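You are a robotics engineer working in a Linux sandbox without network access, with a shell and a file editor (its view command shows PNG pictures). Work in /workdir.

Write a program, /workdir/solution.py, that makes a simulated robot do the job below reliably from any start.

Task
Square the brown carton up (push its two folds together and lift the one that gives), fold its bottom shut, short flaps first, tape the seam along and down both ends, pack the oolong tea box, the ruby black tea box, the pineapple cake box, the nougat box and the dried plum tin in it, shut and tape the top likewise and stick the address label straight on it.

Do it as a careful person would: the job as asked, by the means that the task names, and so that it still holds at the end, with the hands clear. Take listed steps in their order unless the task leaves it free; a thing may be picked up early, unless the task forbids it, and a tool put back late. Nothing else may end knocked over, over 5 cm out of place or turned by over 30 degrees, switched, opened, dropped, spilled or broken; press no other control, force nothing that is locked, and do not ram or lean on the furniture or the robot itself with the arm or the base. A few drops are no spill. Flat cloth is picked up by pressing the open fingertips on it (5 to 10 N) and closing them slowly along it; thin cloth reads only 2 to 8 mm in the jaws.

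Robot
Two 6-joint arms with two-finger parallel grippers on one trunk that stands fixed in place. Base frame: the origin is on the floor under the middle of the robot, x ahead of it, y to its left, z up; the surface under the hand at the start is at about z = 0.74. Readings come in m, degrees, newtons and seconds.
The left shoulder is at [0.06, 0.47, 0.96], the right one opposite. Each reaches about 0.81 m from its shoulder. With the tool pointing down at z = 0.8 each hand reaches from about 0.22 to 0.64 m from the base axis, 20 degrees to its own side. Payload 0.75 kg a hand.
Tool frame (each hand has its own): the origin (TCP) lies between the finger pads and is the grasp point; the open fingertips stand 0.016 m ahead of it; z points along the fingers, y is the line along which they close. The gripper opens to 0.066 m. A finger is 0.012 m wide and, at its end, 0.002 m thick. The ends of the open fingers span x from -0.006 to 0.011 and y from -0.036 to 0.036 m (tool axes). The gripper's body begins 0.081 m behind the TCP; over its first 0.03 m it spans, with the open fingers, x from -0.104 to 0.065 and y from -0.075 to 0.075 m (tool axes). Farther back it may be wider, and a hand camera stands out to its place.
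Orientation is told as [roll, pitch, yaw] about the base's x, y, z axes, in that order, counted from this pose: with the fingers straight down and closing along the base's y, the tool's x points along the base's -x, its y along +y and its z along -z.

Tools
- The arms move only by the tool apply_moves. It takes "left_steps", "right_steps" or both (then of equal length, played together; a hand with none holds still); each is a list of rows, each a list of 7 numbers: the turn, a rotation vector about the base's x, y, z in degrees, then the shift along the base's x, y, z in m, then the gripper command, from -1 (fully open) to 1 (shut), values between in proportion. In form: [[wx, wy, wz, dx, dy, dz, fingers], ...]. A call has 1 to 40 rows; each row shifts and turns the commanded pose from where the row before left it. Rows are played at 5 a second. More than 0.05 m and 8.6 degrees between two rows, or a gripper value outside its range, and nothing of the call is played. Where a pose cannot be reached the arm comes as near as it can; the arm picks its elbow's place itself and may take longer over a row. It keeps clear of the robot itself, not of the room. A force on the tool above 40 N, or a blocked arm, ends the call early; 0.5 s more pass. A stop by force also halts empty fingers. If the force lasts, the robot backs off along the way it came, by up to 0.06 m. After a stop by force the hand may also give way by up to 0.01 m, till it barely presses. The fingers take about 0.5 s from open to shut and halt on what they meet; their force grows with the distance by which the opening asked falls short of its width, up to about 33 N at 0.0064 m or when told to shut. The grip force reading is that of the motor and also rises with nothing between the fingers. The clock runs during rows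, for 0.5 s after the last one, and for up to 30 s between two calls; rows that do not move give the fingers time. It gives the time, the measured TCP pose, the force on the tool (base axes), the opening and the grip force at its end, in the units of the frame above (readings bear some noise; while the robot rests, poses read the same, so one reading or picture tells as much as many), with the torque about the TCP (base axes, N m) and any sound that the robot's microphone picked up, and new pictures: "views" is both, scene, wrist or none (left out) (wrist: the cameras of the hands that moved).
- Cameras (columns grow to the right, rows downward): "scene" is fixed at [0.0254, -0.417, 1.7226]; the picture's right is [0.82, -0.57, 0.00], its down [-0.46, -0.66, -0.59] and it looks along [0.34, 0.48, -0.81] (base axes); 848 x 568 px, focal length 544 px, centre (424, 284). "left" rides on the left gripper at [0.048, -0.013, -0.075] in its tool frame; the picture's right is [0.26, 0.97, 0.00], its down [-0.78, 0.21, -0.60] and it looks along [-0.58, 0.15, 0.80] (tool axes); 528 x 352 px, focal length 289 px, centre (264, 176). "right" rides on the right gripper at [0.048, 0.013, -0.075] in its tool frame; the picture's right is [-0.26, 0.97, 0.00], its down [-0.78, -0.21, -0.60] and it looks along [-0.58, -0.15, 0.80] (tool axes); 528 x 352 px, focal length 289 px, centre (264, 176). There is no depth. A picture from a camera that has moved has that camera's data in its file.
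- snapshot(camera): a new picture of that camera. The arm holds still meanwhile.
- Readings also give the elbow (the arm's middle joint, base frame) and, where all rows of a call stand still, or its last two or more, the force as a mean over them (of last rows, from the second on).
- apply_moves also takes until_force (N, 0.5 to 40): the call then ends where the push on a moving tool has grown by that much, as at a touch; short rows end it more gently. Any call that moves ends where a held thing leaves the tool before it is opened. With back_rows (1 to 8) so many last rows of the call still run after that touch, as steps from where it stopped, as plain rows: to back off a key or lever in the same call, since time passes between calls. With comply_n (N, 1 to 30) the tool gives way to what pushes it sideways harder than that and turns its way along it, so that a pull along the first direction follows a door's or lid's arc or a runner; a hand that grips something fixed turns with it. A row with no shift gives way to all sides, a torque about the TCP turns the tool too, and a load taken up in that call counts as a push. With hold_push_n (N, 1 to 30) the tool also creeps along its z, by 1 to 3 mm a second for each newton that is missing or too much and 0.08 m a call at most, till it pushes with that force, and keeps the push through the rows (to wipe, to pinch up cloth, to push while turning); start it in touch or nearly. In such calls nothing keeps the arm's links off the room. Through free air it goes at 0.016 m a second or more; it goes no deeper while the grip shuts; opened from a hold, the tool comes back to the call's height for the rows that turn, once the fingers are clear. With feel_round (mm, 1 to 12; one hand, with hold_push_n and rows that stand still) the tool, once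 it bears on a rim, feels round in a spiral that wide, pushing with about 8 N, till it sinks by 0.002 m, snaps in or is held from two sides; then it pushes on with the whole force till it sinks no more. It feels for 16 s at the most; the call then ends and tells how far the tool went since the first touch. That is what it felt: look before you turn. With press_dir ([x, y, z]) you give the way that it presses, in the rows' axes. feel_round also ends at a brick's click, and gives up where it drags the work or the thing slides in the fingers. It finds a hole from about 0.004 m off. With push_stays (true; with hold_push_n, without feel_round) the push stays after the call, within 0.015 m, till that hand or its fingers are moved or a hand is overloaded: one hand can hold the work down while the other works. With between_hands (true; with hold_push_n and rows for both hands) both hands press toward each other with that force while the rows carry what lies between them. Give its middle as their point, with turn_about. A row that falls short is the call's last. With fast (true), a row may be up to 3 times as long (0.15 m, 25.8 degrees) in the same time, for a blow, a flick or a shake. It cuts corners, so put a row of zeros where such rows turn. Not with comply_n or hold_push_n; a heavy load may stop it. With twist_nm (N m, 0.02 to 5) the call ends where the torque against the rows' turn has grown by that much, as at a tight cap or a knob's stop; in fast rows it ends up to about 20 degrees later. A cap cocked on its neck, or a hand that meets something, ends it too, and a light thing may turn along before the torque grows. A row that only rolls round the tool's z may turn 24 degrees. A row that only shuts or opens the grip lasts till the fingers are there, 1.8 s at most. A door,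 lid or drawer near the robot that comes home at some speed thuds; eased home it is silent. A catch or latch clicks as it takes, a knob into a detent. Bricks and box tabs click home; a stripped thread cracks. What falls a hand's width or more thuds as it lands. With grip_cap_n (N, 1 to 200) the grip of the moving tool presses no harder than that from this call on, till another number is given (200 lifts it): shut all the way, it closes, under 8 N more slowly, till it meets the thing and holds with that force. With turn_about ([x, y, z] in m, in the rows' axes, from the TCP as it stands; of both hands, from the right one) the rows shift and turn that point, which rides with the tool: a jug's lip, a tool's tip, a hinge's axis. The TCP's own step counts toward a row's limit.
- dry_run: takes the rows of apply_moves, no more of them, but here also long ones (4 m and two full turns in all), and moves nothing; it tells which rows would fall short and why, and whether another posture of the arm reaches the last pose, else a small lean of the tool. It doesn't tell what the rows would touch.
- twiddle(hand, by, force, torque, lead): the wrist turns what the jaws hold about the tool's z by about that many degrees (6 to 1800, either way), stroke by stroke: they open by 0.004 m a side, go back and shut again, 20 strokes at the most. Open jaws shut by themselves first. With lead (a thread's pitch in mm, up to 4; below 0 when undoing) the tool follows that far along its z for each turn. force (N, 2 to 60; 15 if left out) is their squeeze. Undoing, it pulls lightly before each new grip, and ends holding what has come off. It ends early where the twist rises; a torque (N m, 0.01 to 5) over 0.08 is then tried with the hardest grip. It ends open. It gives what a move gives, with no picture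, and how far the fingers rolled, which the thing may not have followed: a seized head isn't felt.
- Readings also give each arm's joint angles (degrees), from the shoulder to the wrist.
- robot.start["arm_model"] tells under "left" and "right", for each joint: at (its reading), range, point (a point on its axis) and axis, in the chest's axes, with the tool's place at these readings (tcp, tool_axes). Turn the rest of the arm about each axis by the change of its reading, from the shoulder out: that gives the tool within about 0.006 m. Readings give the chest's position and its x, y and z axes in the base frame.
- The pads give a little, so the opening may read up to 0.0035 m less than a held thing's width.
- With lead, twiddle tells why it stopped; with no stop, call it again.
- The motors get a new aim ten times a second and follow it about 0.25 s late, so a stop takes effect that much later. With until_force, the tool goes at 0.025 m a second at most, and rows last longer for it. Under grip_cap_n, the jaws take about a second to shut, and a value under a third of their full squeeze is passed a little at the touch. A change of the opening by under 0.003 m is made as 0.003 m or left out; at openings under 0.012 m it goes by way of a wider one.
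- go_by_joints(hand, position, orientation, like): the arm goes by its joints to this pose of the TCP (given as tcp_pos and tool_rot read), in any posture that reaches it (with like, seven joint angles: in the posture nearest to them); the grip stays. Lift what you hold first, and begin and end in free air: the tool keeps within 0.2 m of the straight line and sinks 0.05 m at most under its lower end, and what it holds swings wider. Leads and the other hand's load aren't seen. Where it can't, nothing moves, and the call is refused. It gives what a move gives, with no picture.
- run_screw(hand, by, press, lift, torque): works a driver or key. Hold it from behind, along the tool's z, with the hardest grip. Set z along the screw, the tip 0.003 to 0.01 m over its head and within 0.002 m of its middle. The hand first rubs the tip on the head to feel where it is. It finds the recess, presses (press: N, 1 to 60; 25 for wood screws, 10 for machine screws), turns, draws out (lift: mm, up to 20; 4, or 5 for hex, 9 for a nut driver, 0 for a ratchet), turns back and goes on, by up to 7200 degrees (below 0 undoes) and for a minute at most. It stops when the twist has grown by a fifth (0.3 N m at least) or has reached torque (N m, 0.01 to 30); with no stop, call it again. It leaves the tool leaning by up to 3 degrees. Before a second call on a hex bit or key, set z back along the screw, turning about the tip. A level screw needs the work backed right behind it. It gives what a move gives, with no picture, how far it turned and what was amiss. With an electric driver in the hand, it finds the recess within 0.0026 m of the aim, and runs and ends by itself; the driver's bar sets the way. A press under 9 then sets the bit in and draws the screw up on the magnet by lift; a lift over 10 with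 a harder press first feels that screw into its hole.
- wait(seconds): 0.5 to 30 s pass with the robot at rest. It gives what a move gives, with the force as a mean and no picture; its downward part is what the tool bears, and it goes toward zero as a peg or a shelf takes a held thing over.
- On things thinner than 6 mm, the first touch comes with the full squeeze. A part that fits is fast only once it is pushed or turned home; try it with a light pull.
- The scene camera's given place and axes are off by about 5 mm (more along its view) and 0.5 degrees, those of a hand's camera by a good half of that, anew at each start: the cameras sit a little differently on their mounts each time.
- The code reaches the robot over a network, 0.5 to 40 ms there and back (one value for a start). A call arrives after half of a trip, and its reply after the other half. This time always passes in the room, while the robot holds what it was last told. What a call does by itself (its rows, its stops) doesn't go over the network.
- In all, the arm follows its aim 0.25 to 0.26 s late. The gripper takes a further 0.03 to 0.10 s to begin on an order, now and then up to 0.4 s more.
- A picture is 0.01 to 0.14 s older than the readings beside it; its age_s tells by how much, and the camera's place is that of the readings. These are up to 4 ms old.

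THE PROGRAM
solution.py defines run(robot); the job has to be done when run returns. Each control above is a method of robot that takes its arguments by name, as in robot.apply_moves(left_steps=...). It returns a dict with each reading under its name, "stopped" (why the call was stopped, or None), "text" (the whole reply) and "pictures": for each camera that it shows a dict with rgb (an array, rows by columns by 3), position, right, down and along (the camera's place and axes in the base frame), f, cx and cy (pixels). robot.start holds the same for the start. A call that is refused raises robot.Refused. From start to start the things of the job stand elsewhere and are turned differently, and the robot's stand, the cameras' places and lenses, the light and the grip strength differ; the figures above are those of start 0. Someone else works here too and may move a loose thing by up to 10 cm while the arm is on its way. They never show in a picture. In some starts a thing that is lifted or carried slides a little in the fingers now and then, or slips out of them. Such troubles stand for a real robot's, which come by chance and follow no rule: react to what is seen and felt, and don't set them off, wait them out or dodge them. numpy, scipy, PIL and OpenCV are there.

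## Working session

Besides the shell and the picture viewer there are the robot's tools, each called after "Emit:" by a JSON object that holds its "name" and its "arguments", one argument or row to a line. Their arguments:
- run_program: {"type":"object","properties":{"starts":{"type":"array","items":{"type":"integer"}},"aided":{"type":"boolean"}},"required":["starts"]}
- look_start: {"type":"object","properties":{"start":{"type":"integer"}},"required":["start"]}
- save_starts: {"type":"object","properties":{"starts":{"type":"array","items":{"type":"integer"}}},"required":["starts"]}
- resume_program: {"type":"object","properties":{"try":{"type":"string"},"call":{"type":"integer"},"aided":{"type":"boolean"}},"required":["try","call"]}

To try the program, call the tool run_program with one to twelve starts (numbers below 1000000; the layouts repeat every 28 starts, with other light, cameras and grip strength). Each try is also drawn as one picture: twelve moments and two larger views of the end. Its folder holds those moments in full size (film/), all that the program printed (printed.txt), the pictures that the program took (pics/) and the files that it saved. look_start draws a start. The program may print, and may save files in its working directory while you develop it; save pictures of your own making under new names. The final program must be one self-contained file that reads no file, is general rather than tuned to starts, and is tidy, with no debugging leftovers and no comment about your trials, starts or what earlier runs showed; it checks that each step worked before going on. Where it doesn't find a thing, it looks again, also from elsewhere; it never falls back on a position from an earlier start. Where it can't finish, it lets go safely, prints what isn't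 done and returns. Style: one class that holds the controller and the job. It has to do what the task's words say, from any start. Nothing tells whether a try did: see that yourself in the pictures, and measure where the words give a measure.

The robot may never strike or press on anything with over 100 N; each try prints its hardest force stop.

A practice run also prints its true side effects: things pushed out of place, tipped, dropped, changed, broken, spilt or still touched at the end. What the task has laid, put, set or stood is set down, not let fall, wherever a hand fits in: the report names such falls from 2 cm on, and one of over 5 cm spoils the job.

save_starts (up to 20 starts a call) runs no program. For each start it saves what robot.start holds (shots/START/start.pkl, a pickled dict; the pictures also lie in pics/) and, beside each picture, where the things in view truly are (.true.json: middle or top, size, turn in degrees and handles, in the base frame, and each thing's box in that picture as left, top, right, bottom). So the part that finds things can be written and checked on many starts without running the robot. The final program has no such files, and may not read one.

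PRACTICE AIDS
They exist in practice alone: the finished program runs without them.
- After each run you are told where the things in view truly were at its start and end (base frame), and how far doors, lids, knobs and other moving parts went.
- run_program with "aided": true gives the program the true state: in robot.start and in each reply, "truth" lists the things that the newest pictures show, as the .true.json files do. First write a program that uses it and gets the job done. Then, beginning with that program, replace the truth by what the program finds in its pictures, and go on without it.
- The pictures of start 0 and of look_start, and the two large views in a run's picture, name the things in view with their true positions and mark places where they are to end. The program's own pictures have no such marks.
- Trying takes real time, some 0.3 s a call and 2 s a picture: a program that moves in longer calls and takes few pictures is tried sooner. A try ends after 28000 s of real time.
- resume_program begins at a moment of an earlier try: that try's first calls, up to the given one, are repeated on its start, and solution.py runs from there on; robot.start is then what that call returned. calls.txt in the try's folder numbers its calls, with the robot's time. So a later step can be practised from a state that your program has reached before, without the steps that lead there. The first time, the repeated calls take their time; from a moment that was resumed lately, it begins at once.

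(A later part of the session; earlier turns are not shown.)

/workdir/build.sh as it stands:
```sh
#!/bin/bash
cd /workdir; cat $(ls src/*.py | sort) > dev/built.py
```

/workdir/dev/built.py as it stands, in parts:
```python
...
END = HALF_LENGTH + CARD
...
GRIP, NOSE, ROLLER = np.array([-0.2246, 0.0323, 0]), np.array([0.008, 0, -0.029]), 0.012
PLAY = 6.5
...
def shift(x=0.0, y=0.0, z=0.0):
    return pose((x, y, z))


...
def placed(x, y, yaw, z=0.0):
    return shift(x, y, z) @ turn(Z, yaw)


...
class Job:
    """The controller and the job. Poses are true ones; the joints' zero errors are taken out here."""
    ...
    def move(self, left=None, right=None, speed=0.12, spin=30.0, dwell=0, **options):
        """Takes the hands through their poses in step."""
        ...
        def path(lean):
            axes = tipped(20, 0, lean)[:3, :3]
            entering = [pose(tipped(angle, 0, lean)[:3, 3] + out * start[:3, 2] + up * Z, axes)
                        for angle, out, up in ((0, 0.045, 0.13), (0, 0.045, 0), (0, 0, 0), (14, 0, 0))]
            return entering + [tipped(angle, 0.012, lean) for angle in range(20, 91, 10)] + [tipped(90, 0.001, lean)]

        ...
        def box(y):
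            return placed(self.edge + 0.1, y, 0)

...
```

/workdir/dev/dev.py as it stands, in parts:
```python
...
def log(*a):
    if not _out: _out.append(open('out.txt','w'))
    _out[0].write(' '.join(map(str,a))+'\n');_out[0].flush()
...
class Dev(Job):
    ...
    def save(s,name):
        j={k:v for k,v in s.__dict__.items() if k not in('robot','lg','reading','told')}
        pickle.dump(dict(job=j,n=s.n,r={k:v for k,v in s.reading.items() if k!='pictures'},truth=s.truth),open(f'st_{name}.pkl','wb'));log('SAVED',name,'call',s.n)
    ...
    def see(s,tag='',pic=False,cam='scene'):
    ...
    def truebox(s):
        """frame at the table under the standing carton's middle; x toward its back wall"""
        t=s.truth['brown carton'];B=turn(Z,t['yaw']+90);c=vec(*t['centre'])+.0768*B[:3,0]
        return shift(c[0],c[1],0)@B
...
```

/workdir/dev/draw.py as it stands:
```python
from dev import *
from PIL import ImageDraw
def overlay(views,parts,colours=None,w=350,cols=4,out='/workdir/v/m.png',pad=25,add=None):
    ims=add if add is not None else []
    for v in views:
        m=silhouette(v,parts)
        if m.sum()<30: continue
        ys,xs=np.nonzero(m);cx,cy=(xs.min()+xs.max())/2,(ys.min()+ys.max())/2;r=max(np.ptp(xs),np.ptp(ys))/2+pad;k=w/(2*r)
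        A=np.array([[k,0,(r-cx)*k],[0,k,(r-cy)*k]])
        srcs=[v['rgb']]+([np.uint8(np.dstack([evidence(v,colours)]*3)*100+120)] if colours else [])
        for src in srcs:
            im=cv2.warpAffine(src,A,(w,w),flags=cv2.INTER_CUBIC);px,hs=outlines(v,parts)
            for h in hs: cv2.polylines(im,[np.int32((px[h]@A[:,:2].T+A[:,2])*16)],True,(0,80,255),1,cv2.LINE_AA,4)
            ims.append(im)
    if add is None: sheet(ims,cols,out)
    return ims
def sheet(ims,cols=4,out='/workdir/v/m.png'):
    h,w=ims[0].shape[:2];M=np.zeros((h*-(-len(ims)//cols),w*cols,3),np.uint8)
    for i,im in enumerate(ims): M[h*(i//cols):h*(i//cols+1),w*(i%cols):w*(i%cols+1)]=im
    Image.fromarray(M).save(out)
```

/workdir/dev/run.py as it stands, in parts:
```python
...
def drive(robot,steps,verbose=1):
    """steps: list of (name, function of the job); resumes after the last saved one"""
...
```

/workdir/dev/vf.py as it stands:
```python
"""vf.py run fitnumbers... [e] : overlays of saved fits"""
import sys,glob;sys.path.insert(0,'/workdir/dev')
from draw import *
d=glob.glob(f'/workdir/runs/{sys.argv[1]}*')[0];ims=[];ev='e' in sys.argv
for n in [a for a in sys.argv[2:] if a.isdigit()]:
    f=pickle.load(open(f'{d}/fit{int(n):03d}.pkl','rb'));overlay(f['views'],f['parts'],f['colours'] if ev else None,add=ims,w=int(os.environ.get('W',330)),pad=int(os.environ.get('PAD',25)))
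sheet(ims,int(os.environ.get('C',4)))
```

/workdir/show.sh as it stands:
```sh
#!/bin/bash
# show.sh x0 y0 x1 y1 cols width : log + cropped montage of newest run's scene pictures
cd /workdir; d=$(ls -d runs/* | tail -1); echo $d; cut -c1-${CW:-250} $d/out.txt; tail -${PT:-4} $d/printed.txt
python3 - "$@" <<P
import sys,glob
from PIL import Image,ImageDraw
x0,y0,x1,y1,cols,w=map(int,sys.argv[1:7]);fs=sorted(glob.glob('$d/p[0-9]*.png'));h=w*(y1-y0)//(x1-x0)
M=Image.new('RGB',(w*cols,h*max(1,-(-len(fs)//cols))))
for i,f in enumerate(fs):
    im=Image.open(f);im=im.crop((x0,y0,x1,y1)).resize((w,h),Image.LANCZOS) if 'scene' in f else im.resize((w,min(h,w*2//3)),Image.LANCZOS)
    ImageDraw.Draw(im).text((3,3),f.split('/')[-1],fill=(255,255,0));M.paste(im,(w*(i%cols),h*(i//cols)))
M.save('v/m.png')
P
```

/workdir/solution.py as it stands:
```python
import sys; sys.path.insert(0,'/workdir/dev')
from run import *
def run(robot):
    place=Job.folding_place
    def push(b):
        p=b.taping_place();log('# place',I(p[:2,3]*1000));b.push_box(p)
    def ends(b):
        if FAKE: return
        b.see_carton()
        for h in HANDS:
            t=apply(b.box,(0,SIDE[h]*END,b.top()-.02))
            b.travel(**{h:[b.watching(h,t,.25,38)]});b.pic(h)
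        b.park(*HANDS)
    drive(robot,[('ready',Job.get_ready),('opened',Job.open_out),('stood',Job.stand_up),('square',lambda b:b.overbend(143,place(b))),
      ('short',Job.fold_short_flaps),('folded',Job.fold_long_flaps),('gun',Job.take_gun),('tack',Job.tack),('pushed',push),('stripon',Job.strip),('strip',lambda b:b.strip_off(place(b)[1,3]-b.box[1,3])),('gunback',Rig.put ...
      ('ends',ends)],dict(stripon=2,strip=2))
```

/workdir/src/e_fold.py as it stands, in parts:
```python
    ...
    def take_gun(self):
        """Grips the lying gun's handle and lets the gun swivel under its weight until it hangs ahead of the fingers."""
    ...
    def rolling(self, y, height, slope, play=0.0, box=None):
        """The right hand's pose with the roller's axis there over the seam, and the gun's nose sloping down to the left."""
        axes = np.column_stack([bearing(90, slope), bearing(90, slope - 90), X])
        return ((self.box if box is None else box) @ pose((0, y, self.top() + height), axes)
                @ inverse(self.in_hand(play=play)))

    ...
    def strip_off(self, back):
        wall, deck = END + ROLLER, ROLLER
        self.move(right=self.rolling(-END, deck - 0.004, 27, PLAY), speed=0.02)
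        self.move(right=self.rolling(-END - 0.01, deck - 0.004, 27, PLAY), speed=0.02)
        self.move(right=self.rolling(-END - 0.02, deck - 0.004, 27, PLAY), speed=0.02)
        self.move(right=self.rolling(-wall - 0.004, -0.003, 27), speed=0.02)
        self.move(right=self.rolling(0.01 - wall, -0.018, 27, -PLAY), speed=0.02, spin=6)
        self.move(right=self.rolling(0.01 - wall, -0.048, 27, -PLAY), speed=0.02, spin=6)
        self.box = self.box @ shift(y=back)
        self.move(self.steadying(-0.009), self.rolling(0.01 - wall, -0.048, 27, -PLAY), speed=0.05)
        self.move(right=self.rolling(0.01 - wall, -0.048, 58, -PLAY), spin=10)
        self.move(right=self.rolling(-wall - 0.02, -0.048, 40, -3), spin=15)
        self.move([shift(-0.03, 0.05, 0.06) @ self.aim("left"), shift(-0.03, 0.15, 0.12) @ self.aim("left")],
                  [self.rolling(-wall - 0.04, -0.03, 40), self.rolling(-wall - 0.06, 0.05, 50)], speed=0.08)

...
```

Emit:
{"name": "resume_program", "arguments": {
  "try": "072_start0",
  "call": 200,
  "aided": true
}}

```text
start 0: the program ran to its end; ended at 349 s after 47 calls; force stops 0; side effects: none; picture: runs/075_start0/film.png
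truly, at the start (base frame, m): brown carton middle [0.47, 0.155, 0.742], turned -90.0 degrees; oolong tea box middle [0.555, 0.452, 0.766], turned -92.0 degrees; brown carton inside top [0.425, 0.155, 0.818], turned -90.0 degrees; ruby black tea box middle [0.551, 0.358, 0.766], turned -92.0 degrees; pineapple cake box middle [0.442, 0.456, 0.764], turned -92.0 degrees; nougat box middle [0.438, 0.362, 0.764], turned -92.0 degrees; dried plum tin middle [0.343, 0.413, 0.766], turned -92.0 degrees; address label middle [0.419, -0.387, 0.815], turned -91.0 degrees; label feeder middle [0.445, -0.388, 0.777], turned -91.0 degrees; white parts board middle [0.455, 0.409, 0.743], turned -92.0 degrees; brown carton left bottom flap middle [0.385, 0.19, 0.748], turned to 0.0 degrees (shut 90.0, open 0.0); brown carton front bottom flap middle [0.381, 0.155, 0.742], turned to 0.0 degrees (shut 90.0, open 0.0); brown carton left wall middle [0.47, 0.19, 0.748], turned to 2.0 degrees (shut 90.0, open 0.0); red tape gun middle [0.492, -0.218, 0.769], turned 3.0 degrees; brown carton left top flap middle [0.555, 0.19, 0.748], turned to 0.0 degrees (shut 90.0, open 0.0); brown carton front top flap middle [0.559, 0.155, 0.742], turned to 0.0 degrees (shut 90.0, open 0.0)
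truly, at the end (base frame, m): brown carton middle [0.326, 0.063, 0.866], turned -88.0 degrees; oolong tea box middle [0.555, 0.452, 0.766], turned -92.0 degrees; ruby black tea box middle [0.551, 0.358, 0.766], turned -92.0 degrees; pineapple cake box middle [0.442, 0.456, 0.764], turned -92.0 degrees; nougat box middle [0.438, 0.362, 0.764], turned -92.0 degrees; dried plum tin middle [0.343, 0.413, 0.766], turned -92.0 degrees; address label middle [0.419, -0.387, 0.815], turned -91.0 degrees; label feeder middle [0.445, -0.388, 0.777], turned -91.0 degrees; brown carton left wall middle [0.398, 0.179, 0.866], turned to 90.5 degrees (shut 90.0, open 0.0); white parts board middle [0.455, 0.409, 0.743], turned -92.0 degrees; brown carton left bottom flap middle [0.4, 0.141, 0.915], turned to 86.9 degrees (shut 90.0, open 0.0); brown carton left top flap middle [0.398, 0.179, 0.782], turned to 0.0 degrees (shut 90.0, open 0.0); brown carton front bottom flap middle [0.356, 0.064, 0.94], turned to 52.9 degrees (shut 90.0, open 0.0); red tape gun middle [0.482, -0.219, 0.769], turned 4.0 degrees; brown carton back bottom flap middle [0.453, 0.07, 0.945], turned to 42.7 degrees (shut 90.0, open 0.0)
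truly, parts that move: brown carton left bottom flap turns from 90 (shut) to 0 (open) degrees: 0 at the start, 0 to 90 on the way, 86.9 at the end; brown carton front bottom flap turns from 90 (shut) to 0 (open) degrees: 0 at the start, 0 to 90.3 on the way, 52.9 at the end; brown carton left wall turns from 90 (shut) to 0 (open) degrees: 2 at the start, 2 to 92.4 on the way, 90.5 at the end; brown carton left top flap turns from 90 (shut) to 0 (open) degrees: 0 at the start, 0 to 0 on the way, 0 at the end; brown carton front top flap turns from 90 (shut) to 0 (open) degrees: 0 at the start, -0.1 to 1.9 on the way, 0.1 at the end; brown carton back bottom flap turns from 90 (shut) to 0 (open) degrees: 90.3 at the start, 42.7 to 90.3 on the way, 42.7 at the end; brown carton back wall turns from 90 (shut) to 0 (open) degrees: 88.8 at the start, 87.6 to 92.6 on the way, 89.5 at the end; brown carton right bottom flap turns from 90 (shut) to 0 (open) degrees: 90 at the start, 87.2 to 90 on the way, 87.6 at the end
```

```bash
cd /workdir && ./show.sh 200 100 700 450 2 700
```

```text
runs/075_start0
[202] 274s strip l:(342,-78,941) e(1,-7,14) r(-1,-1,-1) F(-1,2,9) w20 
       carton(318,-139,866,-90,90) Kbf=53 fbf=87 lbf=90 rbf=90 GUN (32,-218,977) phi=46 bank=9 skew=6 | b=-17 p=-0.8 in(71,-35,229)
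[204] 278s strip r:(381,-136,1143) e(-1,1,-4) r(-2,0,0) F(-3,-4,-6) w22 
       carton(333,-141,866,-78,90) Kbf=43 Kw=88 fbf=88 ftf=2 lw=92 GUN (-13,139,942) phi=49 bank=2 skew=-1 | b=-26 p=-2.3 in(108,-40,212)
[206] 280s strip r:(383,-54,1104) e(-2,3,-7) r(-1,0,0) F(-3,-4,-7) w22 
       Kw=91 lw=89 GUN (-17,140,869) phi=70 bank=1 skew=-1 | b=-26 p=-1.1 in(109,-35,211)
[208] 284s strip r:(379,-19,1112) e(-7,10,-7) r(1,1,0) F(-4,-4,-10) w23 
       carton(318,-143,866,-87,90) Kw=93 lw=87 GUN (-21,125,870) phi=82 bank=1 skew=-4 | b=-26 p=5.5 in(110,-9,215)
[210] 293s strip r:(379,-156,1125) e(-3,11,3) r(2,1,-1) F(1,9,2) w23 
       fbf=90 GUN (-20,120,922) phi=49 bank=1 skew=-1 | b=-27 p=5.7 in(112,-8,215)
[212] 300s strip r:(377,-416,1073) e(2,-1,8) r(2,0,-1) F(1,1,2) w23 
       GUN (-6,-76,930) phi=28 bank=2 skew=0 | b=-27 p=5.5 in(110,-10,218)
SAVED stripon call 213
[214] 303s strip_off r:(377,-455,1070) e(2,-4,8) r(1,-1,0) F(-3,0,0) w22 
       GUN (-5,-115,927) phi=28 bank=3 skew=-0 | b=-27 p=4.3 in(111,-15,217)
[216] 304s strip_off r:(375,-464,1063) e(1,-4,1) r(0,-1,0) F(-2,1,-5) w22 
       GUN (-8,-148,891) phi=37 bank=1 skew=1 | b=-26 p=-3.6 in(108,-47,215)
[218] 305s strip_off r:(374,-475,1064) e(0,-4,2) r(0,-1,0) F(-2,3,-6) w22 
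       GUN (-9,-158,892) phi=37 bank=1 skew=0 | b=-27 p=-3.6 in(109,-46,215)
[220] 306s strip_off r:(374,-471,1053) e(0,-5,3) r(0,-1,0) F(1,0,-2) w22 
       GUN (-7,-136,903) phi=31 bank=1 skew=1 | b=-26 p=-3.7 in(108,-46,215)
[222] 308s strip_off r:(377,-462,1039) e(2,-9,3) r(-2,-3,0) F(1,-8,-2) w23 
       carton(322,-142,866,-85,90) Kw=88 lw=92 GUN (1,-119,897) phi=28 bank=3 skew=2 | b=-26 p=-6.2 in(106,-57,214)
[224] 310s strip_off r:(377,-462,1008) e(2,-9,2) r(-1,-3,-1) F(2,-9,-1) w23 
       GUN (5,-119,867) phi=28 bank=3 skew=3 | b=-26 p=-6.5 in(104,-58,215)
[226] 314s strip_off 
       carton(330,44,866,-85,90) fbf=83 ftf=0 GUN (1,-117,863) phi=28 bank=1 skew=3 | b=-26 p=-6.5 in(108,-58,212)
[228] 318s strip_off r:(385,-175,1081) e(3,-2,-6) r(-2,-1,0) F(-4,-7,-4) w23 
       carton(329,56,866,-86,90) GUN (-4,-118,858) phi=59 bank=2 skew=1 | b=-26 p=-5.9 in(107,-55,212)
[230] 320s strip_off r:(382,-263,1044) e(3,1,-2) r(-1,0,1) F(5,1,-3) w23 
       GUN (-8,-151,853) phi=45 bank=-0 skew=2 | b=-26 p=-6.6 in(106,-57,212)
[232] 323s strip_off 
       carton(326,63,866,-88,90) Kw=90 fbf=53 lbf=87 lw=90 rbf=88 GUN (-8,-207,945) phi=58 bank=1 skew=1 | b=-26 p=-6.8 in(105,-58,212)
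SAVED strip call 233
SAVED gunback call 237
   fit1 card n3 (404,62,1,95,93,92,96,90) q0.54 sd(0,1,0,1,11,2,11,12)
SAVED ends call 247
```

View /workdir/v/m.png

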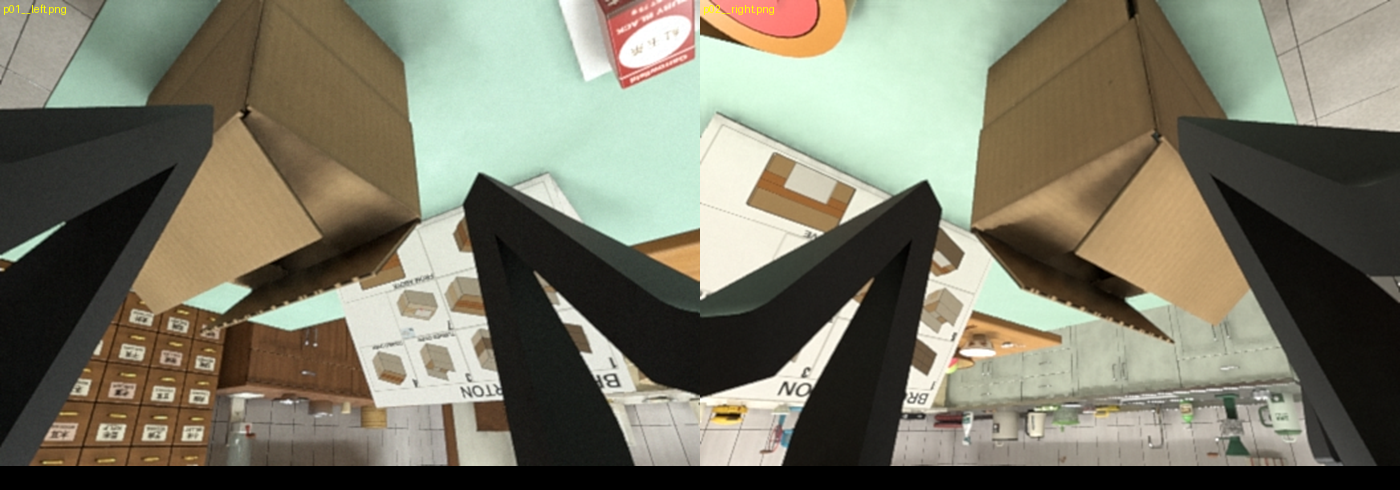

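```bash
cd /workdir && python3 - <<'E'
s=open('src/e_fold.py').read()
s=s.replace('''        self.move(right=self.rolling(-END - 0.01, deck - 0.004, 27, PLAY), speed=0.02)
        self.move(right=self.rolling(-END - 0.02, deck - 0.004, 27, PLAY), speed=0.02)
''','''        self.move(right=self.rolling(-END - 0.008, deck - 0.004, 27, PLAY), speed=0.02)
''')
open('src/e_fold.py','w').write(s)
s=open('solution.py').read()
s=s.replace("('gun',Job.take_gun)","('gun',gunhome)").replace("    def ends(b)","""    def gunhome(b):
        if not hasattr(b,'gun_home'): b.gun_home=placed(.630,-.266,3,.769)
        b.take_gun()
    def ends(b)""").replace("dict(stripon=2","dict(tack=2,stripon=2")
open('solution.py','w').write(s)
E
./build.sh
```

```text
(no output)
```

Emit:
{"name": "resume_program", "arguments": {
  "try": "070_start0",
  "call": 157,
  "aided": true
}}

```text
start 0: the program ran to its end; ended at 349 s after 86 calls; force stops 0; side effects: none; picture: runs/076_start0/film.png
truly, at the start (base frame, m): brown carton middle [0.47, 0.155, 0.742], turned -90.0 degrees; oolong tea box middle [0.555, 0.452, 0.766], turned -92.0 degrees; brown carton inside top [0.425, 0.155, 0.818], turned -90.0 degrees; ruby black tea box middle [0.551, 0.358, 0.766], turned -92.0 degrees; pineapple cake box middle [0.442, 0.456, 0.764], turned -92.0 degrees; nougat box middle [0.438, 0.362, 0.764], turned -92.0 degrees; dried plum tin middle [0.343, 0.413, 0.766], turned -92.0 degrees; address label middle [0.419, -0.387, 0.815], turned -91.0 degrees; label feeder middle [0.445, -0.388, 0.777], turned -91.0 degrees; white parts board middle [0.455, 0.409, 0.743], turned -92.0 degrees; brown carton left bottom flap middle [0.385, 0.19, 0.748], turned to 0.0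 degrees (shut 90.0, open 0.0); brown carton front bottom flap middle [0.381, 0.155, 0.742], turned to 0.0 degrees (shut 90.0, open 0.0); brown carton left wall middle [0.47, 0.19, 0.748], turned to 2.0 degrees (shut 90.0, open 0.0); red tape gun middle [0.492, -0.218, 0.769], turned 3.0 degrees; brown carton left top flap middle [0.555, 0.19, 0.748], turned to 0.0 degrees (shut 90.0, open 0.0); brown carton front top flap middle [0.559, 0.155, 0.742], turned to 0.0 degrees (shut 90.0, open 0.0)
truly, at the end (base frame, m): brown carton middle [0.332, 0.047, 0.866], turned -82.0 degrees; oolong tea box middle [0.555, 0.452, 0.766], turned -92.0 degrees; brown carton inside top [0.408, 0.057, 0.911], turned -82.0 degrees; ruby black tea box middle [0.551, 0.358, 0.766], turned -92.0 degrees; pineapple cake box middle [0.442, 0.456, 0.764], turned -92.0 degrees; nougat box middle [0.438, 0.362, 0.764], turned -92.0 degrees; dried plum tin middle [0.343, 0.413, 0.766], turned -92.0 degrees; address label middle [0.419, -0.387, 0.815], turned -91.0 degrees; label feeder middle [0.445, -0.388, 0.777], turned -91.0 degrees; brown carton left wall middle [0.393, 0.17, 0.866], turned to 91.1 degrees (shut 90.0, open 0.0); white parts board middle [0.455, 0.409, 0.743], turned -92.0 degrees; brown carton left bottom flap middle [0.399, 0.132, 0.913], turned to 90.0 degrees (shut 90.0, open 0.0); brown carton left top flap middle [0.393, 0.17, 0.782], turned to 0.0 degrees (shut 90.0, open 0.0); red tape gun middle [0.485, -0.225, 0.769], turned 3.0 degrees; brown carton front bottom flap middle [0.37, 0.052, 0.917], turned to 90.3 degrees (shut 90.0, open 0.0); brown carton back bottom flap middle [0.446, 0.066, 0.917], turned to 90.2 degrees (shut 90.0, open 0.0)
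truly, parts that move: brown carton left bottom flap turns from 90 (shut) to 0 (open) degrees: 0 at the start, 0 to 90 on the way, 90 at the end; brown carton front bottom flap turns from 90 (shut) to 0 (open) degrees: 0 at the start, 0 to 90.3 on the way, 90.3 at the end; brown carton left wall turns from 90 (shut) to 0 (open) degrees: 2 at the start, 2 to 91.2 on the way, 91.1 at the end; brown carton left top flap turns from 90 (shut) to 0 (open) degrees: 0 at the start, 0 to 0 on the way, 0 at the end; brown carton front top flap turns from 90 (shut) to 0 (open) degrees: 0 at the start, -0.1 to 1.4 on the way, 1.2 at the end; brown carton back bottom flap turns from 90 (shut) to 0 (open) degrees: 90.3 at the start, 90.2 to 90.3 on the way, 90.2 at the end; brown carton back wall turns from 90 (shut) to 0 (open) degrees: 88.8 at the start, 88.8 to 88.9 on the way, 88.9 at the end; brown carton right bottom flap turns from 90 (shut) to 0 (open) degrees: 90 at the start, 90 to 90 on the way, 90 at the end
```

```bash
cd /workdir && ./show.sh 200 100 700 450 2 700
```

```text
runs/076_start0
   fit1 red n2 (407,-243,2) q0.58 sd(1,0,0)
       carton(310,16,866,-86,90) Kbf=90 fbf=90 lbf=90 rbf=90 
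   fit2 red n2 (409,-243,3) q0.50 sd(1,0,0)
   fit3 red n3 (-25,0,-12,-11) q0.41 sd(0,0,0,1)
   in hand (92,-32,218)
       GUN (17,-221,974) phi=47 bank=3 skew=2 | b=-26 p=-1.1 in(95,-35,224)
SAVED gun call 177
[178] 245s tack r:(388,-104,1155) e(4,1,-5) r(-2,0,0) F(-4,-4,-7) w22 
       GUN (0,2,943) phi=53 bank=0 skew=-1 | b=-26 p=-0.7 in(98,-34,223)
  [180] !! heard: rip, rip, rip
[180] 249s tack r:(391,-193,1125) e(2,2,7) r(1,0,-1) F(4,3,3) w22 
       GUN (5,-63,930) phi=45 bank=1 skew=0 | b=-25 p=3.5 in(95,-16,225)
  [182] !! heard: snap
[182] 253s tack r:(400,-345,1179) e(3,-5,-2) r(-1,0,0) F(-3,0,-7) w22 
       GUN (1,-237,968) phi=52 bank=0 skew=-1 | b=-26 p=-0.9 in(95,-34,224)
[184] 255s tack l:(386,92,989) e(-3,-4,-1) r(0,0,-2) F(1,0,-3) w41 
       GUN (2,-236,969) phi=52 bank=-0 skew=-1 | b=-26 p=-0.7 in(95,-34,225)
SAVED tack call 185
# place (362,-150)
   fit4 card n2 (396,-152,-2,93,92,92,95,90) q0.59 sd(0,1,0,1,4,3,6,6)
       carton(317,-149,866,-91,90) GUN (-46,-382,975) phi=46 bank=1 skew=2 | b=-26 p=-0.7 in(94,-35,226)
   fit5 red n3 (-26,0,-15,-11) q0.38 sd(1,0,1,0)
       GUN (-19,-387,972) phi=47 bank=-0 skew=5 | b=-26 p=-0.9 in(95,-35,225)
   in hand (95,-32,220)
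       GUN (2,-218,972) phi=47 bank=-0 skew=-0 | b=-26 p=-1.4 in(95,-36,225)
SAVED pushed call 197
[199] 276s strip l:(342,-86,939) e(1,-6,12) r(-1,-1,-1) F(-1,0,9) w20 
       carton(319,-149,866,-91,90) GUN (3,-218,972) phi=47 bank=-0 skew=-0 | b=-26 p=-1.2 in(95,-36,225)
[201] 280s strip r:(389,-148,1143) e(5,2,-8) r(-2,0,0) F(-4,-4,-6) w22 
       GUN (5,145,941) phi=48 bank=1 skew=-0 | b=-26 p=-1.1 in(98,-35,223)
[203] 281s strip r:(390,-68,1108) e(3,0,-7) r(-2,0,0) F(-4,-5,-7) w22 
       GUN (3,135,869) phi=71 bank=1 skew=-1 | b=-26 p=-0.9 in(97,-35,222)
  [205] !! heard: rip
[205] 286s strip r:(383,-33,1118) e(-5,7,-5) r(1,0,-1) F(-2,-2,-10) w23 
       carton(314,-150,866,-94,90) GUN (-3,122,873) phi=82 bank=1 skew=-3 | b=-25 p=5.3 in(95,-8,226)
  [207] !! heard: rip, rip, rip
[208] 296s strip r:(384,-175,1130) e(0,5,6) r(2,1,-1) F(3,8,4) w23 
       carton(311,-150,866,-95,90) GUN (2,113,924) phi=49 bank=1 skew=-0 | b=-26 p=5.7 in(97,-7,227)
  [210] !! heard: rip, snap
[210] 303s strip r:(379,-431,1074) e(2,-2,7) r(2,0,-1) F(0,0,4) w23 
       GUN (10,-77,931) phi=28 bank=2 skew=0 | b=-26 p=6.1 in(96,-6,230)
SAVED stripon call 211
[212] 305s strip_off r:(377,-469,1070) e(1,-5,6) r(1,0,-1) F(-3,2,-2) w23 
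       GUN (8,-112,930) phi=27 bank=3 skew=-0 | b=-26 p=5.6 in(95,-9,230)
[214] 306s strip_off r:(374,-480,1064) e(-1,-8,0) r(-1,0,0) F(-3,3,-7) w23 
       GUN (5,-156,885) phi=39 bank=0 skew=1 | b=-25 p=-5.1 in(93,-52,226)
[216] 308s strip_off r:(375,-487,1052) e(-1,-7,-1) r(0,0,0) F(1,0,-2) w22 
       GUN (5,-144,893) phi=33 bank=0 skew=1 | b=-25 p=-5.3 in(92,-53,226)
  [218] !! heard: rip
[218] 309s strip_off r:(376,-477,1036) e(0,-11,-2) r(-2,-2,0) F(0,-8,-2) w23 
       carton(323,-150,866,-89,90) GUN (12,-122,893) phi=28 bank=1 skew=2 | b=-25 p=-6.1 in(91,-57,226)
  [220] !! heard: rip
[220] 311s strip_off r:(378,-477,1007) e(2,-11,-1) r(-1,-2,-1) F(0,-8,-1) w23 
       GUN (15,-122,863) phi=28 bank=1 skew=3 | b=-25 p=-6.5 in(91,-58,225)
[222] 316s strip_off 
       carton(337,39,866,-82,90) GUN (18,-119,861) phi=29 bank=1 skew=3 | b=-25 p=-7.0 in(92,-59,224)
  [224] !! heard: snap
[224] 320s strip_off r:(392,-183,1087) e(8,-8,-4) r(-3,-2,0) F(-1,-8,-4) w23 
       carton(338,41,866,-81,90) GUN (18,-129,858) phi=61 bank=2 skew=2 | b=-25 p=-6.6 in(93,-58,223)
[226] 321s strip_off r:(385,-268,1044) e(4,0,-5) r(-1,0,0) F(5,1,-4) w23 
       GUN (7,-156,848) phi=45 bank=0 skew=1 | b=-25 p=-6.9 in(93,-59,223)
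[228] 325s strip_off 
       carton(332,47,866,-82,90) GUN (8,-212,943) phi=58 bank=1 skew=2 | b=-24 p=-6.5 in(91,-57,225)
SAVED strip call 229
SAVED gunback call 233
   fit6 card n3 (410,55,7,95,92,92,98,79) q0.56 sd(0,1,0,0,6,2,11,2)
SAVED ends call 243
```

View /workdir/v/m.png

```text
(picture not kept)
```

```bash
cd /workdir; grep -n -i -B1 -A1 "heard" runs/076_start0/log.txt | cut -c1-260 | head -50; echo; grep -i "heard" runs/072_start0/log.txt | cut -c1-200; for r in 049 053 054 055; do echo "== $r"; grep -E "heard|GUN" runs/${r}_start0/out.txt | cut -c1-150 | tail -32; done | head -120
```

```text
318-chest axes: [[1.0, 0.0, 0.0002], [0.0, 1.0, 0.0], [-0.0002, 0.0, 1.0]]
319:heard: rip, rip, rip
320---- 181 snapshot {'camera': 'scene'}
--
342-chest axes: [[1.0, 0.0, 0.0001], [0.0, 1.0, 0.0001], [-0.0001, -0.0001, 1.0]]
343:heard: snap
344---- 183 snapshot {'camera': 'scene'}
--
622-chest axes: [[1.0, 0.0, 0.0], [0.0, 1.0, -0.0001], [0.0, 0.0001, 1.0]]
623:heard: rip
624---- 206 snapshot {'camera': 'scene'}
--
646-chest axes: [[1.0, 0.0, 0.0001], [0.0, 1.0, -0.0001], [-0.0001, 0.0001, 1.0]]
647:heard: rip, rip, rip
648---- 208 apply_moves {}
--
691-chest axes: [[1.0, 0.0, 0.0002], [0.0, 1.0, 0.0], [-0.0002, 0.0, 1.0]]
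692:heard: rip, snap
693---- 211 snapshot {'camera': 'scene'}
--
784-chest axes: [[1.0, 0.0, 0.0001], [0.0, 1.0, 0.0001], [-0.0001, -0.0001, 1.0]]
785:heard: rip
786---- 219 snapshot {'camera': 'scene'}
--
808-chest axes: [[1.0, 0.0, 0.0001], [0.0, 1.0, 0.0001], [-0.0001, -0.0001, 1.0]]
809:heard: rip
810---- 221 snapshot {'camera': 'scene'}
--
856-chest axes: [[1.0, 0.0, 0.0], [0.0, 1.0, 0.0001], [0.0, -0.0001, 1.0]]
857:heard: snap
858---- 225 snapshot {'camera': 'scene'}

heard: rip, rip, rip
heard: snap
heard: rip
heard: rip, rip, rip
heard: rip, rip, rip, rip, rip
heard: rip, rip
heard: snap
== 049
== 053
       carton(416,48,792,-89,90) Ktf=90 ftf=90 lbf=90 ltf=90 rtf=90 GUN (246,-80,774) phi=88 bank=18 skew=-10 | b=-32 p=-0.5 in(112,-29,204)
       GUN (-7,-7,866) phi=53 bank=0 skew=-1 | b=-33 p=-1.0 in(115,-35,203)
  [465] !! heard: rip, rip, rip
       GUN (4,-70,855) phi=46 bank=1 skew=-0 | b=-32 p=2.4 in(112,-22,206)
  [467] !! heard: snap
       GUN (2,-240,893) phi=53 bank=0 skew=-1 | b=-32 p=-1.3 in(109,-36,205)
       GUN (3,-239,894) phi=52 bank=-0 skew=0 | b=-32 p=-1.1 in(109,-36,206)
       carton(422,-137,792,-89,90) tin(308,-57,766,1,0) nougat(308,-139,760,178,0) tea(392,-76,766,2,0) GUN (4,-301,898) phi=52 bank=-0 skew=0 | b=-32
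       GUN (4,-300,900) phi=52 bank=-0 skew=0 | b=-32 p=-1.0 in(108,-36,205)
       GUN (2,-115,900) phi=52 bank=1 skew=-1 | b=-32 p=-1.1 in(108,-36,206)
       GUN (0,138,872) phi=48 bank=-0 skew=0 | b=-32 p=-1.4 in(113,-37,204)
       GUN (-2,131,799) phi=70 bank=0 skew=-0 | b=-32 p=-1.5 in(113,-36,203)
  [483] !! heard: rip
       GUN (-3,122,803) phi=81 bank=1 skew=-2 | b=-31 p=5.1 in(109,-10,210)
  [485] !! heard: rip, rip
       GUN (-6,122,832) phi=72 bank=0 skew=-0 | b=-31 p=5.3 in(111,-9,209)
  [487] !! heard: rip
       GUN (3,109,855) phi=49 bank=1 skew=-0 | b=-32 p=5.5 in(112,-10,209)
  [489] !! heard: rip, rip, rip, rip, rip
       tin(309,-59,766,1,0) GUN (12,-161,812) phi=47 bank=0 skew=2 | b=-31 p=-5.1 in(105,-52,207)
  [491] !! heard: snap
       GUN (3,-172,794) phi=47 bank=-1 skew=1 | b=-31 p=-4.9 in(106,-52,207)
  [493] !! heard: rip
       GUN (9,-127,813) phi=38 bank=1 skew=0 | b=-32 p=-6.2 in(106,-57,206)
  [495] !! heard: rip, snap, rip
       GUN (14,-128,788) phi=37 bank=1 skew=1 | b=-32 p=-6.5 in(106,-58,205)
  [497] !! heard: snap
       GUN (13,-135,792) phi=61 bank=2 skew=-1 | b=-32 p=-7.0 in(106,-59,204)
       carton(420,-1,792,-90,90) tin(309,80,766,0,0) nougat(306,-1,760,177,0) tea(392,60,766,0,0) GUN (4,12,791) phi=41 bank=-0 skew=0 | b=-32 p=-5.7 
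       GUN (3,-71,862) phi=57 bank=-1 skew=1 | b=-31 p=-6.0 in(107,-55,205)
       GUN (289,-99,801) phi=88 bank=17 skew=-12 | b=-38 p=-0.6 in(131,-29,196)
       GUN (283,-96,783) phi=-29 bank=84 skew=4 | b=46 p=1.0 in(-162,-27,159)
== 054
       Ktf=90 ftf=90 ltf=90 rtf=90 GUN (2,-115,900) phi=52 bank=1 skew=-1 | b=-32 p=-1.1 in(108,-36,206)
       GUN (-6,140,872) phi=48 bank=-1 skew=0 | b=-32 p=-1.5 in(112,-36,204)
       GUN (-2,131,799) phi=70 bank=0 skew=-0 | b=-32 p=-1.7 in(113,-36,203)
  [484] !! heard: rip
       carton(422,-137,792,-89,90) GUN (-7,122,803) phi=81 bank=0 skew=1 | b=-31 p=5.1 in(113,-10,208)
  [486] !! heard: rip, rip
       GUN (-7,122,832) phi=72 bank=-0 skew=-1 | b=-32 p=5.3 in(112,-9,209)
  [488] !! heard: rip
       GUN (2,108,854) phi=49 bank=1 skew=-0 | b=-32 p=4.9 in(113,-11,208)
  [490] !! heard: rip, rip, rip, rip, rip
       GUN (11,-93,855) phi=36 bank=0 skew=0 | b=-32 p=5.7 in(111,-9,209)
  [492] !! heard: rip
       GUN (3,-108,856) phi=39 bank=0 skew=-0 | b=-32 p=-0.6 in(109,-34,208)
       GUN (1,-137,824) phi=37 bank=-0 skew=-1 | b=-32 p=-1.6 in(108,-39,209)
  [496] !! heard: rip
       GUN (8,-128,819) phi=38 bank=1 skew=0 | b=-31 p=-6.6 in(105,-58,204)
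  [498] !! heard: rip, snap, rip
       GUN (12,-129,789) phi=38 bank=1 skew=1 | b=-31 p=-6.9 in(106,-59,204)
  [500] !! heard: snap
       GUN (10,-133,792) phi=61 bank=1 skew=1 | b=-31 p=-6.4 in(106,-57,204)
       GUN (3,-155,790) phi=44 bank=-1 skew=1 | b=-32 p=-5.9 in(106,-55,205)
  [505] !! heard: rip
       GUN (4,8,790) phi=41 bank=-1 skew=1 | b=-32 p=-6.6 in(108,-58,203)
  [507] !! heard: snap
       GUN (3,-69,866) phi=56 bank=-1 skew=1 | b=-31 p=-5.9 in(107,-54,205)
       GUN (274,-102,791) phi=89 bank=13 skew=-11 | b=-42 p=-0.4 in(146,-28,186)
       GUN (285,-98,784) phi=-30 bank=84 skew=4 | b=46 p=0.5 in(-163,-28,159)
== 055
```

```bash
cd /workdir && cp solution.py dev/drv_main.py && cat > solution.py <<'E'
import sys; sys.path.insert(0,'/workdir/dev')
from run import *
def run(robot):
    def gunhome(b):
        if not hasattr(b,'gun_home'): b.gun_home=placed(.630,-.266,3,.769)
        b.take_gun()
    def exp(b):
        def true():
            b.B=b.truebox();b.see()
        for x,slope,play,deep in ((0,50,4,0),(0,28,4,0),(0,20,4,0),(0,45,1,0),(0,45,-.5,0),(0,42,6.5,.016),(8,45,4,0),(12,45,4,0),(16,45,4,0),(20,45,4,0),(-10,45,4,0),(-16,45,4,0)):
            log('## x',x,'slope',slope,'play',play,deep)
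            B=b.box@shift(x=x/1000)
            b.move(right=b.rolling(0,.035,slope,0,B))
            b.move(right=b.rolling(0,ROLLER-deep,slope,play,B),speed=.04,spin=8);true()
            b.move(right=b.rolling(-.085,ROLLER-deep,slope,play,B),speed=.04);true()
            b.move(right=[b.rolling(-.09,.035,slope,0,B),b.rolling(-.2,.06,45)])
    drive(robot,[('ready',0),('opened',0),('stood',0),('square',0),('short',0),('folded',0),('gun',gunhome),('exp',exp)],0)
E
```

```text
(no output)
```

Emit:
{"name": "resume_program", "arguments": {
  "try": "070_start0",
  "call": 157,
  "aided": true
}}

```text
start 0: the program ran to its end; ended at 348 s after 102 calls; force stops 0; side effects: parcel back bottom is still touched; parcel front bottom is still touched; parcel gun is still touched; picture: runs/077_start0/film.png
truly, at the start (base frame, m): brown carton middle [0.47, 0.155, 0.742], turned -90.0 degrees; oolong tea box middle [0.555, 0.452, 0.766], turned -92.0 degrees; brown carton inside top [0.425, 0.155, 0.818], turned -90.0 degrees; ruby black tea box middle [0.551, 0.358, 0.766], turned -92.0 degrees; pineapple cake box middle [0.442, 0.456, 0.764], turned -92.0 degrees; nougat box middle [0.438, 0.362, 0.764], turned -92.0 degrees; dried plum tin middle [0.343, 0.413, 0.766], turned -92.0 degrees; address label middle [0.419, -0.387, 0.815], turned -91.0 degrees; label feeder middle [0.445, -0.388, 0.777], turned -91.0 degrees; white parts board middle [0.455, 0.409, 0.743], turned -92.0 degrees; brown carton left bottom flap middle [0.385, 0.19, 0.748], turned to 0.0 degrees (shut 90.0, open 0.0); brown carton front bottom flap middle [0.381, 0.155, 0.742], turned to 0.0 degrees (shut 90.0, open 0.0); brown carton left wall middle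 [0.47, 0.19, 0.748], turned to 2.0 degrees (shut 90.0, open 0.0); red tape gun middle [0.492, -0.218, 0.769], turned 3.0 degrees; brown carton left top flap middle [0.555, 0.19, 0.748], turned to 0.0 degrees (shut 90.0, open 0.0); brown carton front top flap middle [0.559, 0.155, 0.742], turned to 0.0 degrees (shut 90.0, open 0.0)
truly, at the end (base frame, m): brown carton middle [0.311, 0.016, 0.866], turned -86.0 degrees; oolong tea box middle [0.555, 0.452, 0.766], turned -92.0 degrees; brown carton inside top [0.387, 0.021, 0.911], turned -86.0 degrees; ruby black tea box middle [0.551, 0.358, 0.766], turned -92.0 degrees; pineapple cake box middle [0.442, 0.456, 0.764], turned -92.0 degrees; nougat box middle [0.438, 0.362, 0.764], turned -92.0 degrees; dried plum tin middle [0.343, 0.413, 0.766], turned -92.0 degrees; address label middle [0.419, -0.387, 0.815], turned -91.0 degrees; brown carton left bottom flap middle [0.383, 0.096, 0.913], turned to 90.0 degrees (shut 90.0, open 0.0); brown carton left wall middle [0.379, 0.134, 0.866], turned to 91.1 degrees (shut 90.0, open 0.0); brown carton back bottom flap middle [0.425, 0.027, 0.917], turned to 90.3 degrees (shut 90.0, open 0.0); brown carton front bottom flap middle [0.349, 0.018, 0.917], turned to 90.3 degrees (shut 90.0, open 0.0); brown carton back wall middle [0.464, 0.03, 0.866], turned to 88.9 degrees (shut 90.0, open 0.0); red tape gun middle [0.41, -0.247, 1.103], turned 88.0 degrees; brown carton right bottom flap middle [0.391, -0.051, 0.913], turned to 90.0 degrees (shut 90.0, open 0.0); brown carton front top flap middle [0.311, 0.016, 0.778], turned to 1.1 degrees (shut 90.0, open 0.0)
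truly, parts that move: brown carton left bottom flap turns from 90 (shut) to 0 (open) degrees: 0 at the start, 0 to 90 on the way, 90 at the end; brown carton front bottom flap turns from 90 (shut) to 0 (open) degrees: 0 at the start, 0 to 90.3 on the way, 90.3 at the end; brown carton left wall turns from 90 (shut) to 0 (open) degrees: 2 at the start, 2 to 91.2 on the way, 91.1 at the end; brown carton left top flap turns from 90 (shut) to 0 (open) degrees: 0 at the start, 0 to 0 on the way, 0 at the end; brown carton front top flap turns from 90 (shut) to 0 (open) degrees: 0 at the start, 0 to 1.4 on the way, 1.1 at the end; brown carton back bottom flap turns from 90 (shut) to 0 (open) degrees: 90.3 at the start, 90.3 to 90.3 on the way, 90.3 at the end; brown carton back wall turns from 90 (shut) to 0 (open) degrees: 88.8 at the start, 88.8 to 88.9 on the way, 88.9 at the end; brown carton right bottom flap turns from 90 (shut) to 0 (open) degrees: 90 at the start, 90 to 90 on the way, 90 at the end
```

```bash
cd /workdir && d=$(ls -d runs/* | tail -1); cut -c1-170 $d/out.txt
```

```text
   fit1 red n2 (407,-243,2) q0.58 sd(1,0,0)
       carton(310,16,866,-86,90) Kbf=90 fbf=90 lbf=90 rbf=90 
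   fit2 red n2 (418,-243,3) q0.45 sd(1,0,0)
   fit3 red n2 (409,-242,3) q0.45 sd(1,0,0)
   fit4 red n3 (-25,0,-12,-10) q0.42 sd(0,0,0,1)
   in hand (91,-32,219)
       GUN (16,-218,975) phi=47 bank=3 skew=2 | b=-25 p=-0.5 in(94,-33,225)
   fit5 red n3 (-33,-1,-12,-13) q0.45 sd(0,0,0,1)
       GUN (-23,-214,968) phi=47 bank=-4 skew=-5 | b=-31 p=-0.9 in(116,-35,214)
   in hand (116,-32,206)
       GUN (-23,-215,968) phi=48 bank=-4 skew=-5 | b=-31 p=-1.4 in(116,-36,214)
SAVED gun call 187
## x 0 slope 50 play 4 0
  [189] !! heard: rip
       GUN (9,-11,930) phi=53 bank=2 skew=2 | b=-32 p=0.1 in(120,-30,212)
  [191] !! heard: rip, rip
       GUN (5,-87,930) phi=51 bank=2 skew=2 | b=-31 p=1.5 in(118,-25,214)
  [193] !! heard: snap
## x 0 slope 28 play 4 0
  [195] !! heard: rip
       GUN (5,-2,928) phi=30 bank=1 skew=2 | b=-32 p=0.7 in(120,-28,213)
  [197] !! heard: rip, rip
       GUN (4,-86,929) phi=30 bank=1 skew=2 | b=-31 p=1.7 in(119,-24,214)
  [199] !! heard: snap
## x 0 slope 20 play 4 0
  [201] !! heard: rip
       GUN (9,1,928) phi=23 bank=1 skew=3 | b=-31 p=-0.2 in(119,-32,214)
  [203] !! heard: rip, rip
       GUN (6,-86,928) phi=22 bank=1 skew=2 | b=-31 p=0.8 in(118,-28,215)
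  [205] !! heard: snap
## x 0 slope 45 play 1 0
  [207] !! heard: rip
       GUN (10,2,929) phi=45 bank=2 skew=2 | b=-31 p=0.8 in(118,-27,214)
  [209] !! heard: rip, rip
       GUN (6,-81,929) phi=45 bank=1 skew=2 | b=-31 p=0.9 in(117,-26,215)
  [211] !! heard: snap
## x 0 slope 45 play -0.5 0
  [213] !! heard: rip
       GUN (10,4,930) phi=44 bank=1 skew=3 | b=-31 p=-0.0 in(118,-30,214)
  [215] !! heard: rip
       GUN (8,-79,930) phi=44 bank=2 skew=2 | b=-31 p=0.5 in(116,-29,216)
  [217] !! heard: rip, snap
## x 0 slope 42 play 6.5 0.016
  [219] !! heard: rip
       GUN (13,5,930) phi=41 bank=3 skew=3 | b=-31 p=5.4 in(117,-8,216)
  [221] !! heard: rip, rip
       GUN (11,-78,930) phi=40 bank=3 skew=3 | b=-31 p=5.7 in(116,-7,216)
  [223] !! heard: snap
## x 8 slope 45 play 4 0
       GUN (18,-4,929) phi=47 bank=2 skew=3 | b=-31 p=1.6 in(118,-25,215)
       GUN (15,-88,929) phi=47 bank=2 skew=2 | b=-31 p=1.8 in(116,-23,216)
## x 12 slope 45 play 4 0
       GUN (20,-7,931) phi=47 bank=2 skew=3 | b=-31 p=1.0 in(118,-27,215)
       GUN (18,-88,929) phi=47 bank=2 skew=3 | b=-31 p=1.4 in(116,-25,216)
## x 16 slope 45 play 4 0
       GUN (26,-6,930) phi=47 bank=2 skew=3 | b=-31 p=1.1 in(118,-26,215)
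       GUN (24,-89,929) phi=47 bank=2 skew=3 | b=-30 p=1.6 in(115,-24,217)
## x 20 slope 45 play 4 0
       GUN (30,-10,929) phi=48 bank=2 skew=3 | b=-31 p=0.4 in(118,-29,215)
       GUN (28,-88,930) phi=46 bank=2 skew=3 | b=-30 p=1.4 in(115,-24,217)
## x -10 slope 45 play 4 0
  [249] !! heard: rip
       GUN (1,-9,929) phi=48 bank=2 skew=3 | b=-31 p=0.2 in(116,-30,216)
  [251] !! heard: rip, rip
       GUN (0,-87,930) phi=46 bank=3 skew=3 | b=-30 p=1.8 in(113,-24,218)
  [253] !! heard: snap
## x -16 slope 45 play 4 0
  [255] !! heard: rip
       GUN (0,-8,930) phi=47 bank=3 skew=4 | b=-30 p=1.0 in(114,-27,217)
  [257] !! heard: rip, rip
       GUN (-4,-89,930) phi=46 bank=3 skew=3 | b=-29 p=2.0 in(111,-23,219)
  [259] !! heard: snap
SAVED exp call 259
```

```bash
cd /workdir && W=460 PAD=90 C=3 python3 dev/vf.py 077 5 && cp v/m.png v/a.png && W=460 PAD=90 C=3 python3 dev/vf.py 076 5 && python3 -c "
from PIL import Image
a=Image.open('v/a.png');b=Image.open('v/m.png');M=Image.new('RGB',(a.width,a.height+b.height));M.paste(a,(0,0));M.paste(b,(0,a.height));M.save('v/m.png')"
```

```text
(no output)
```

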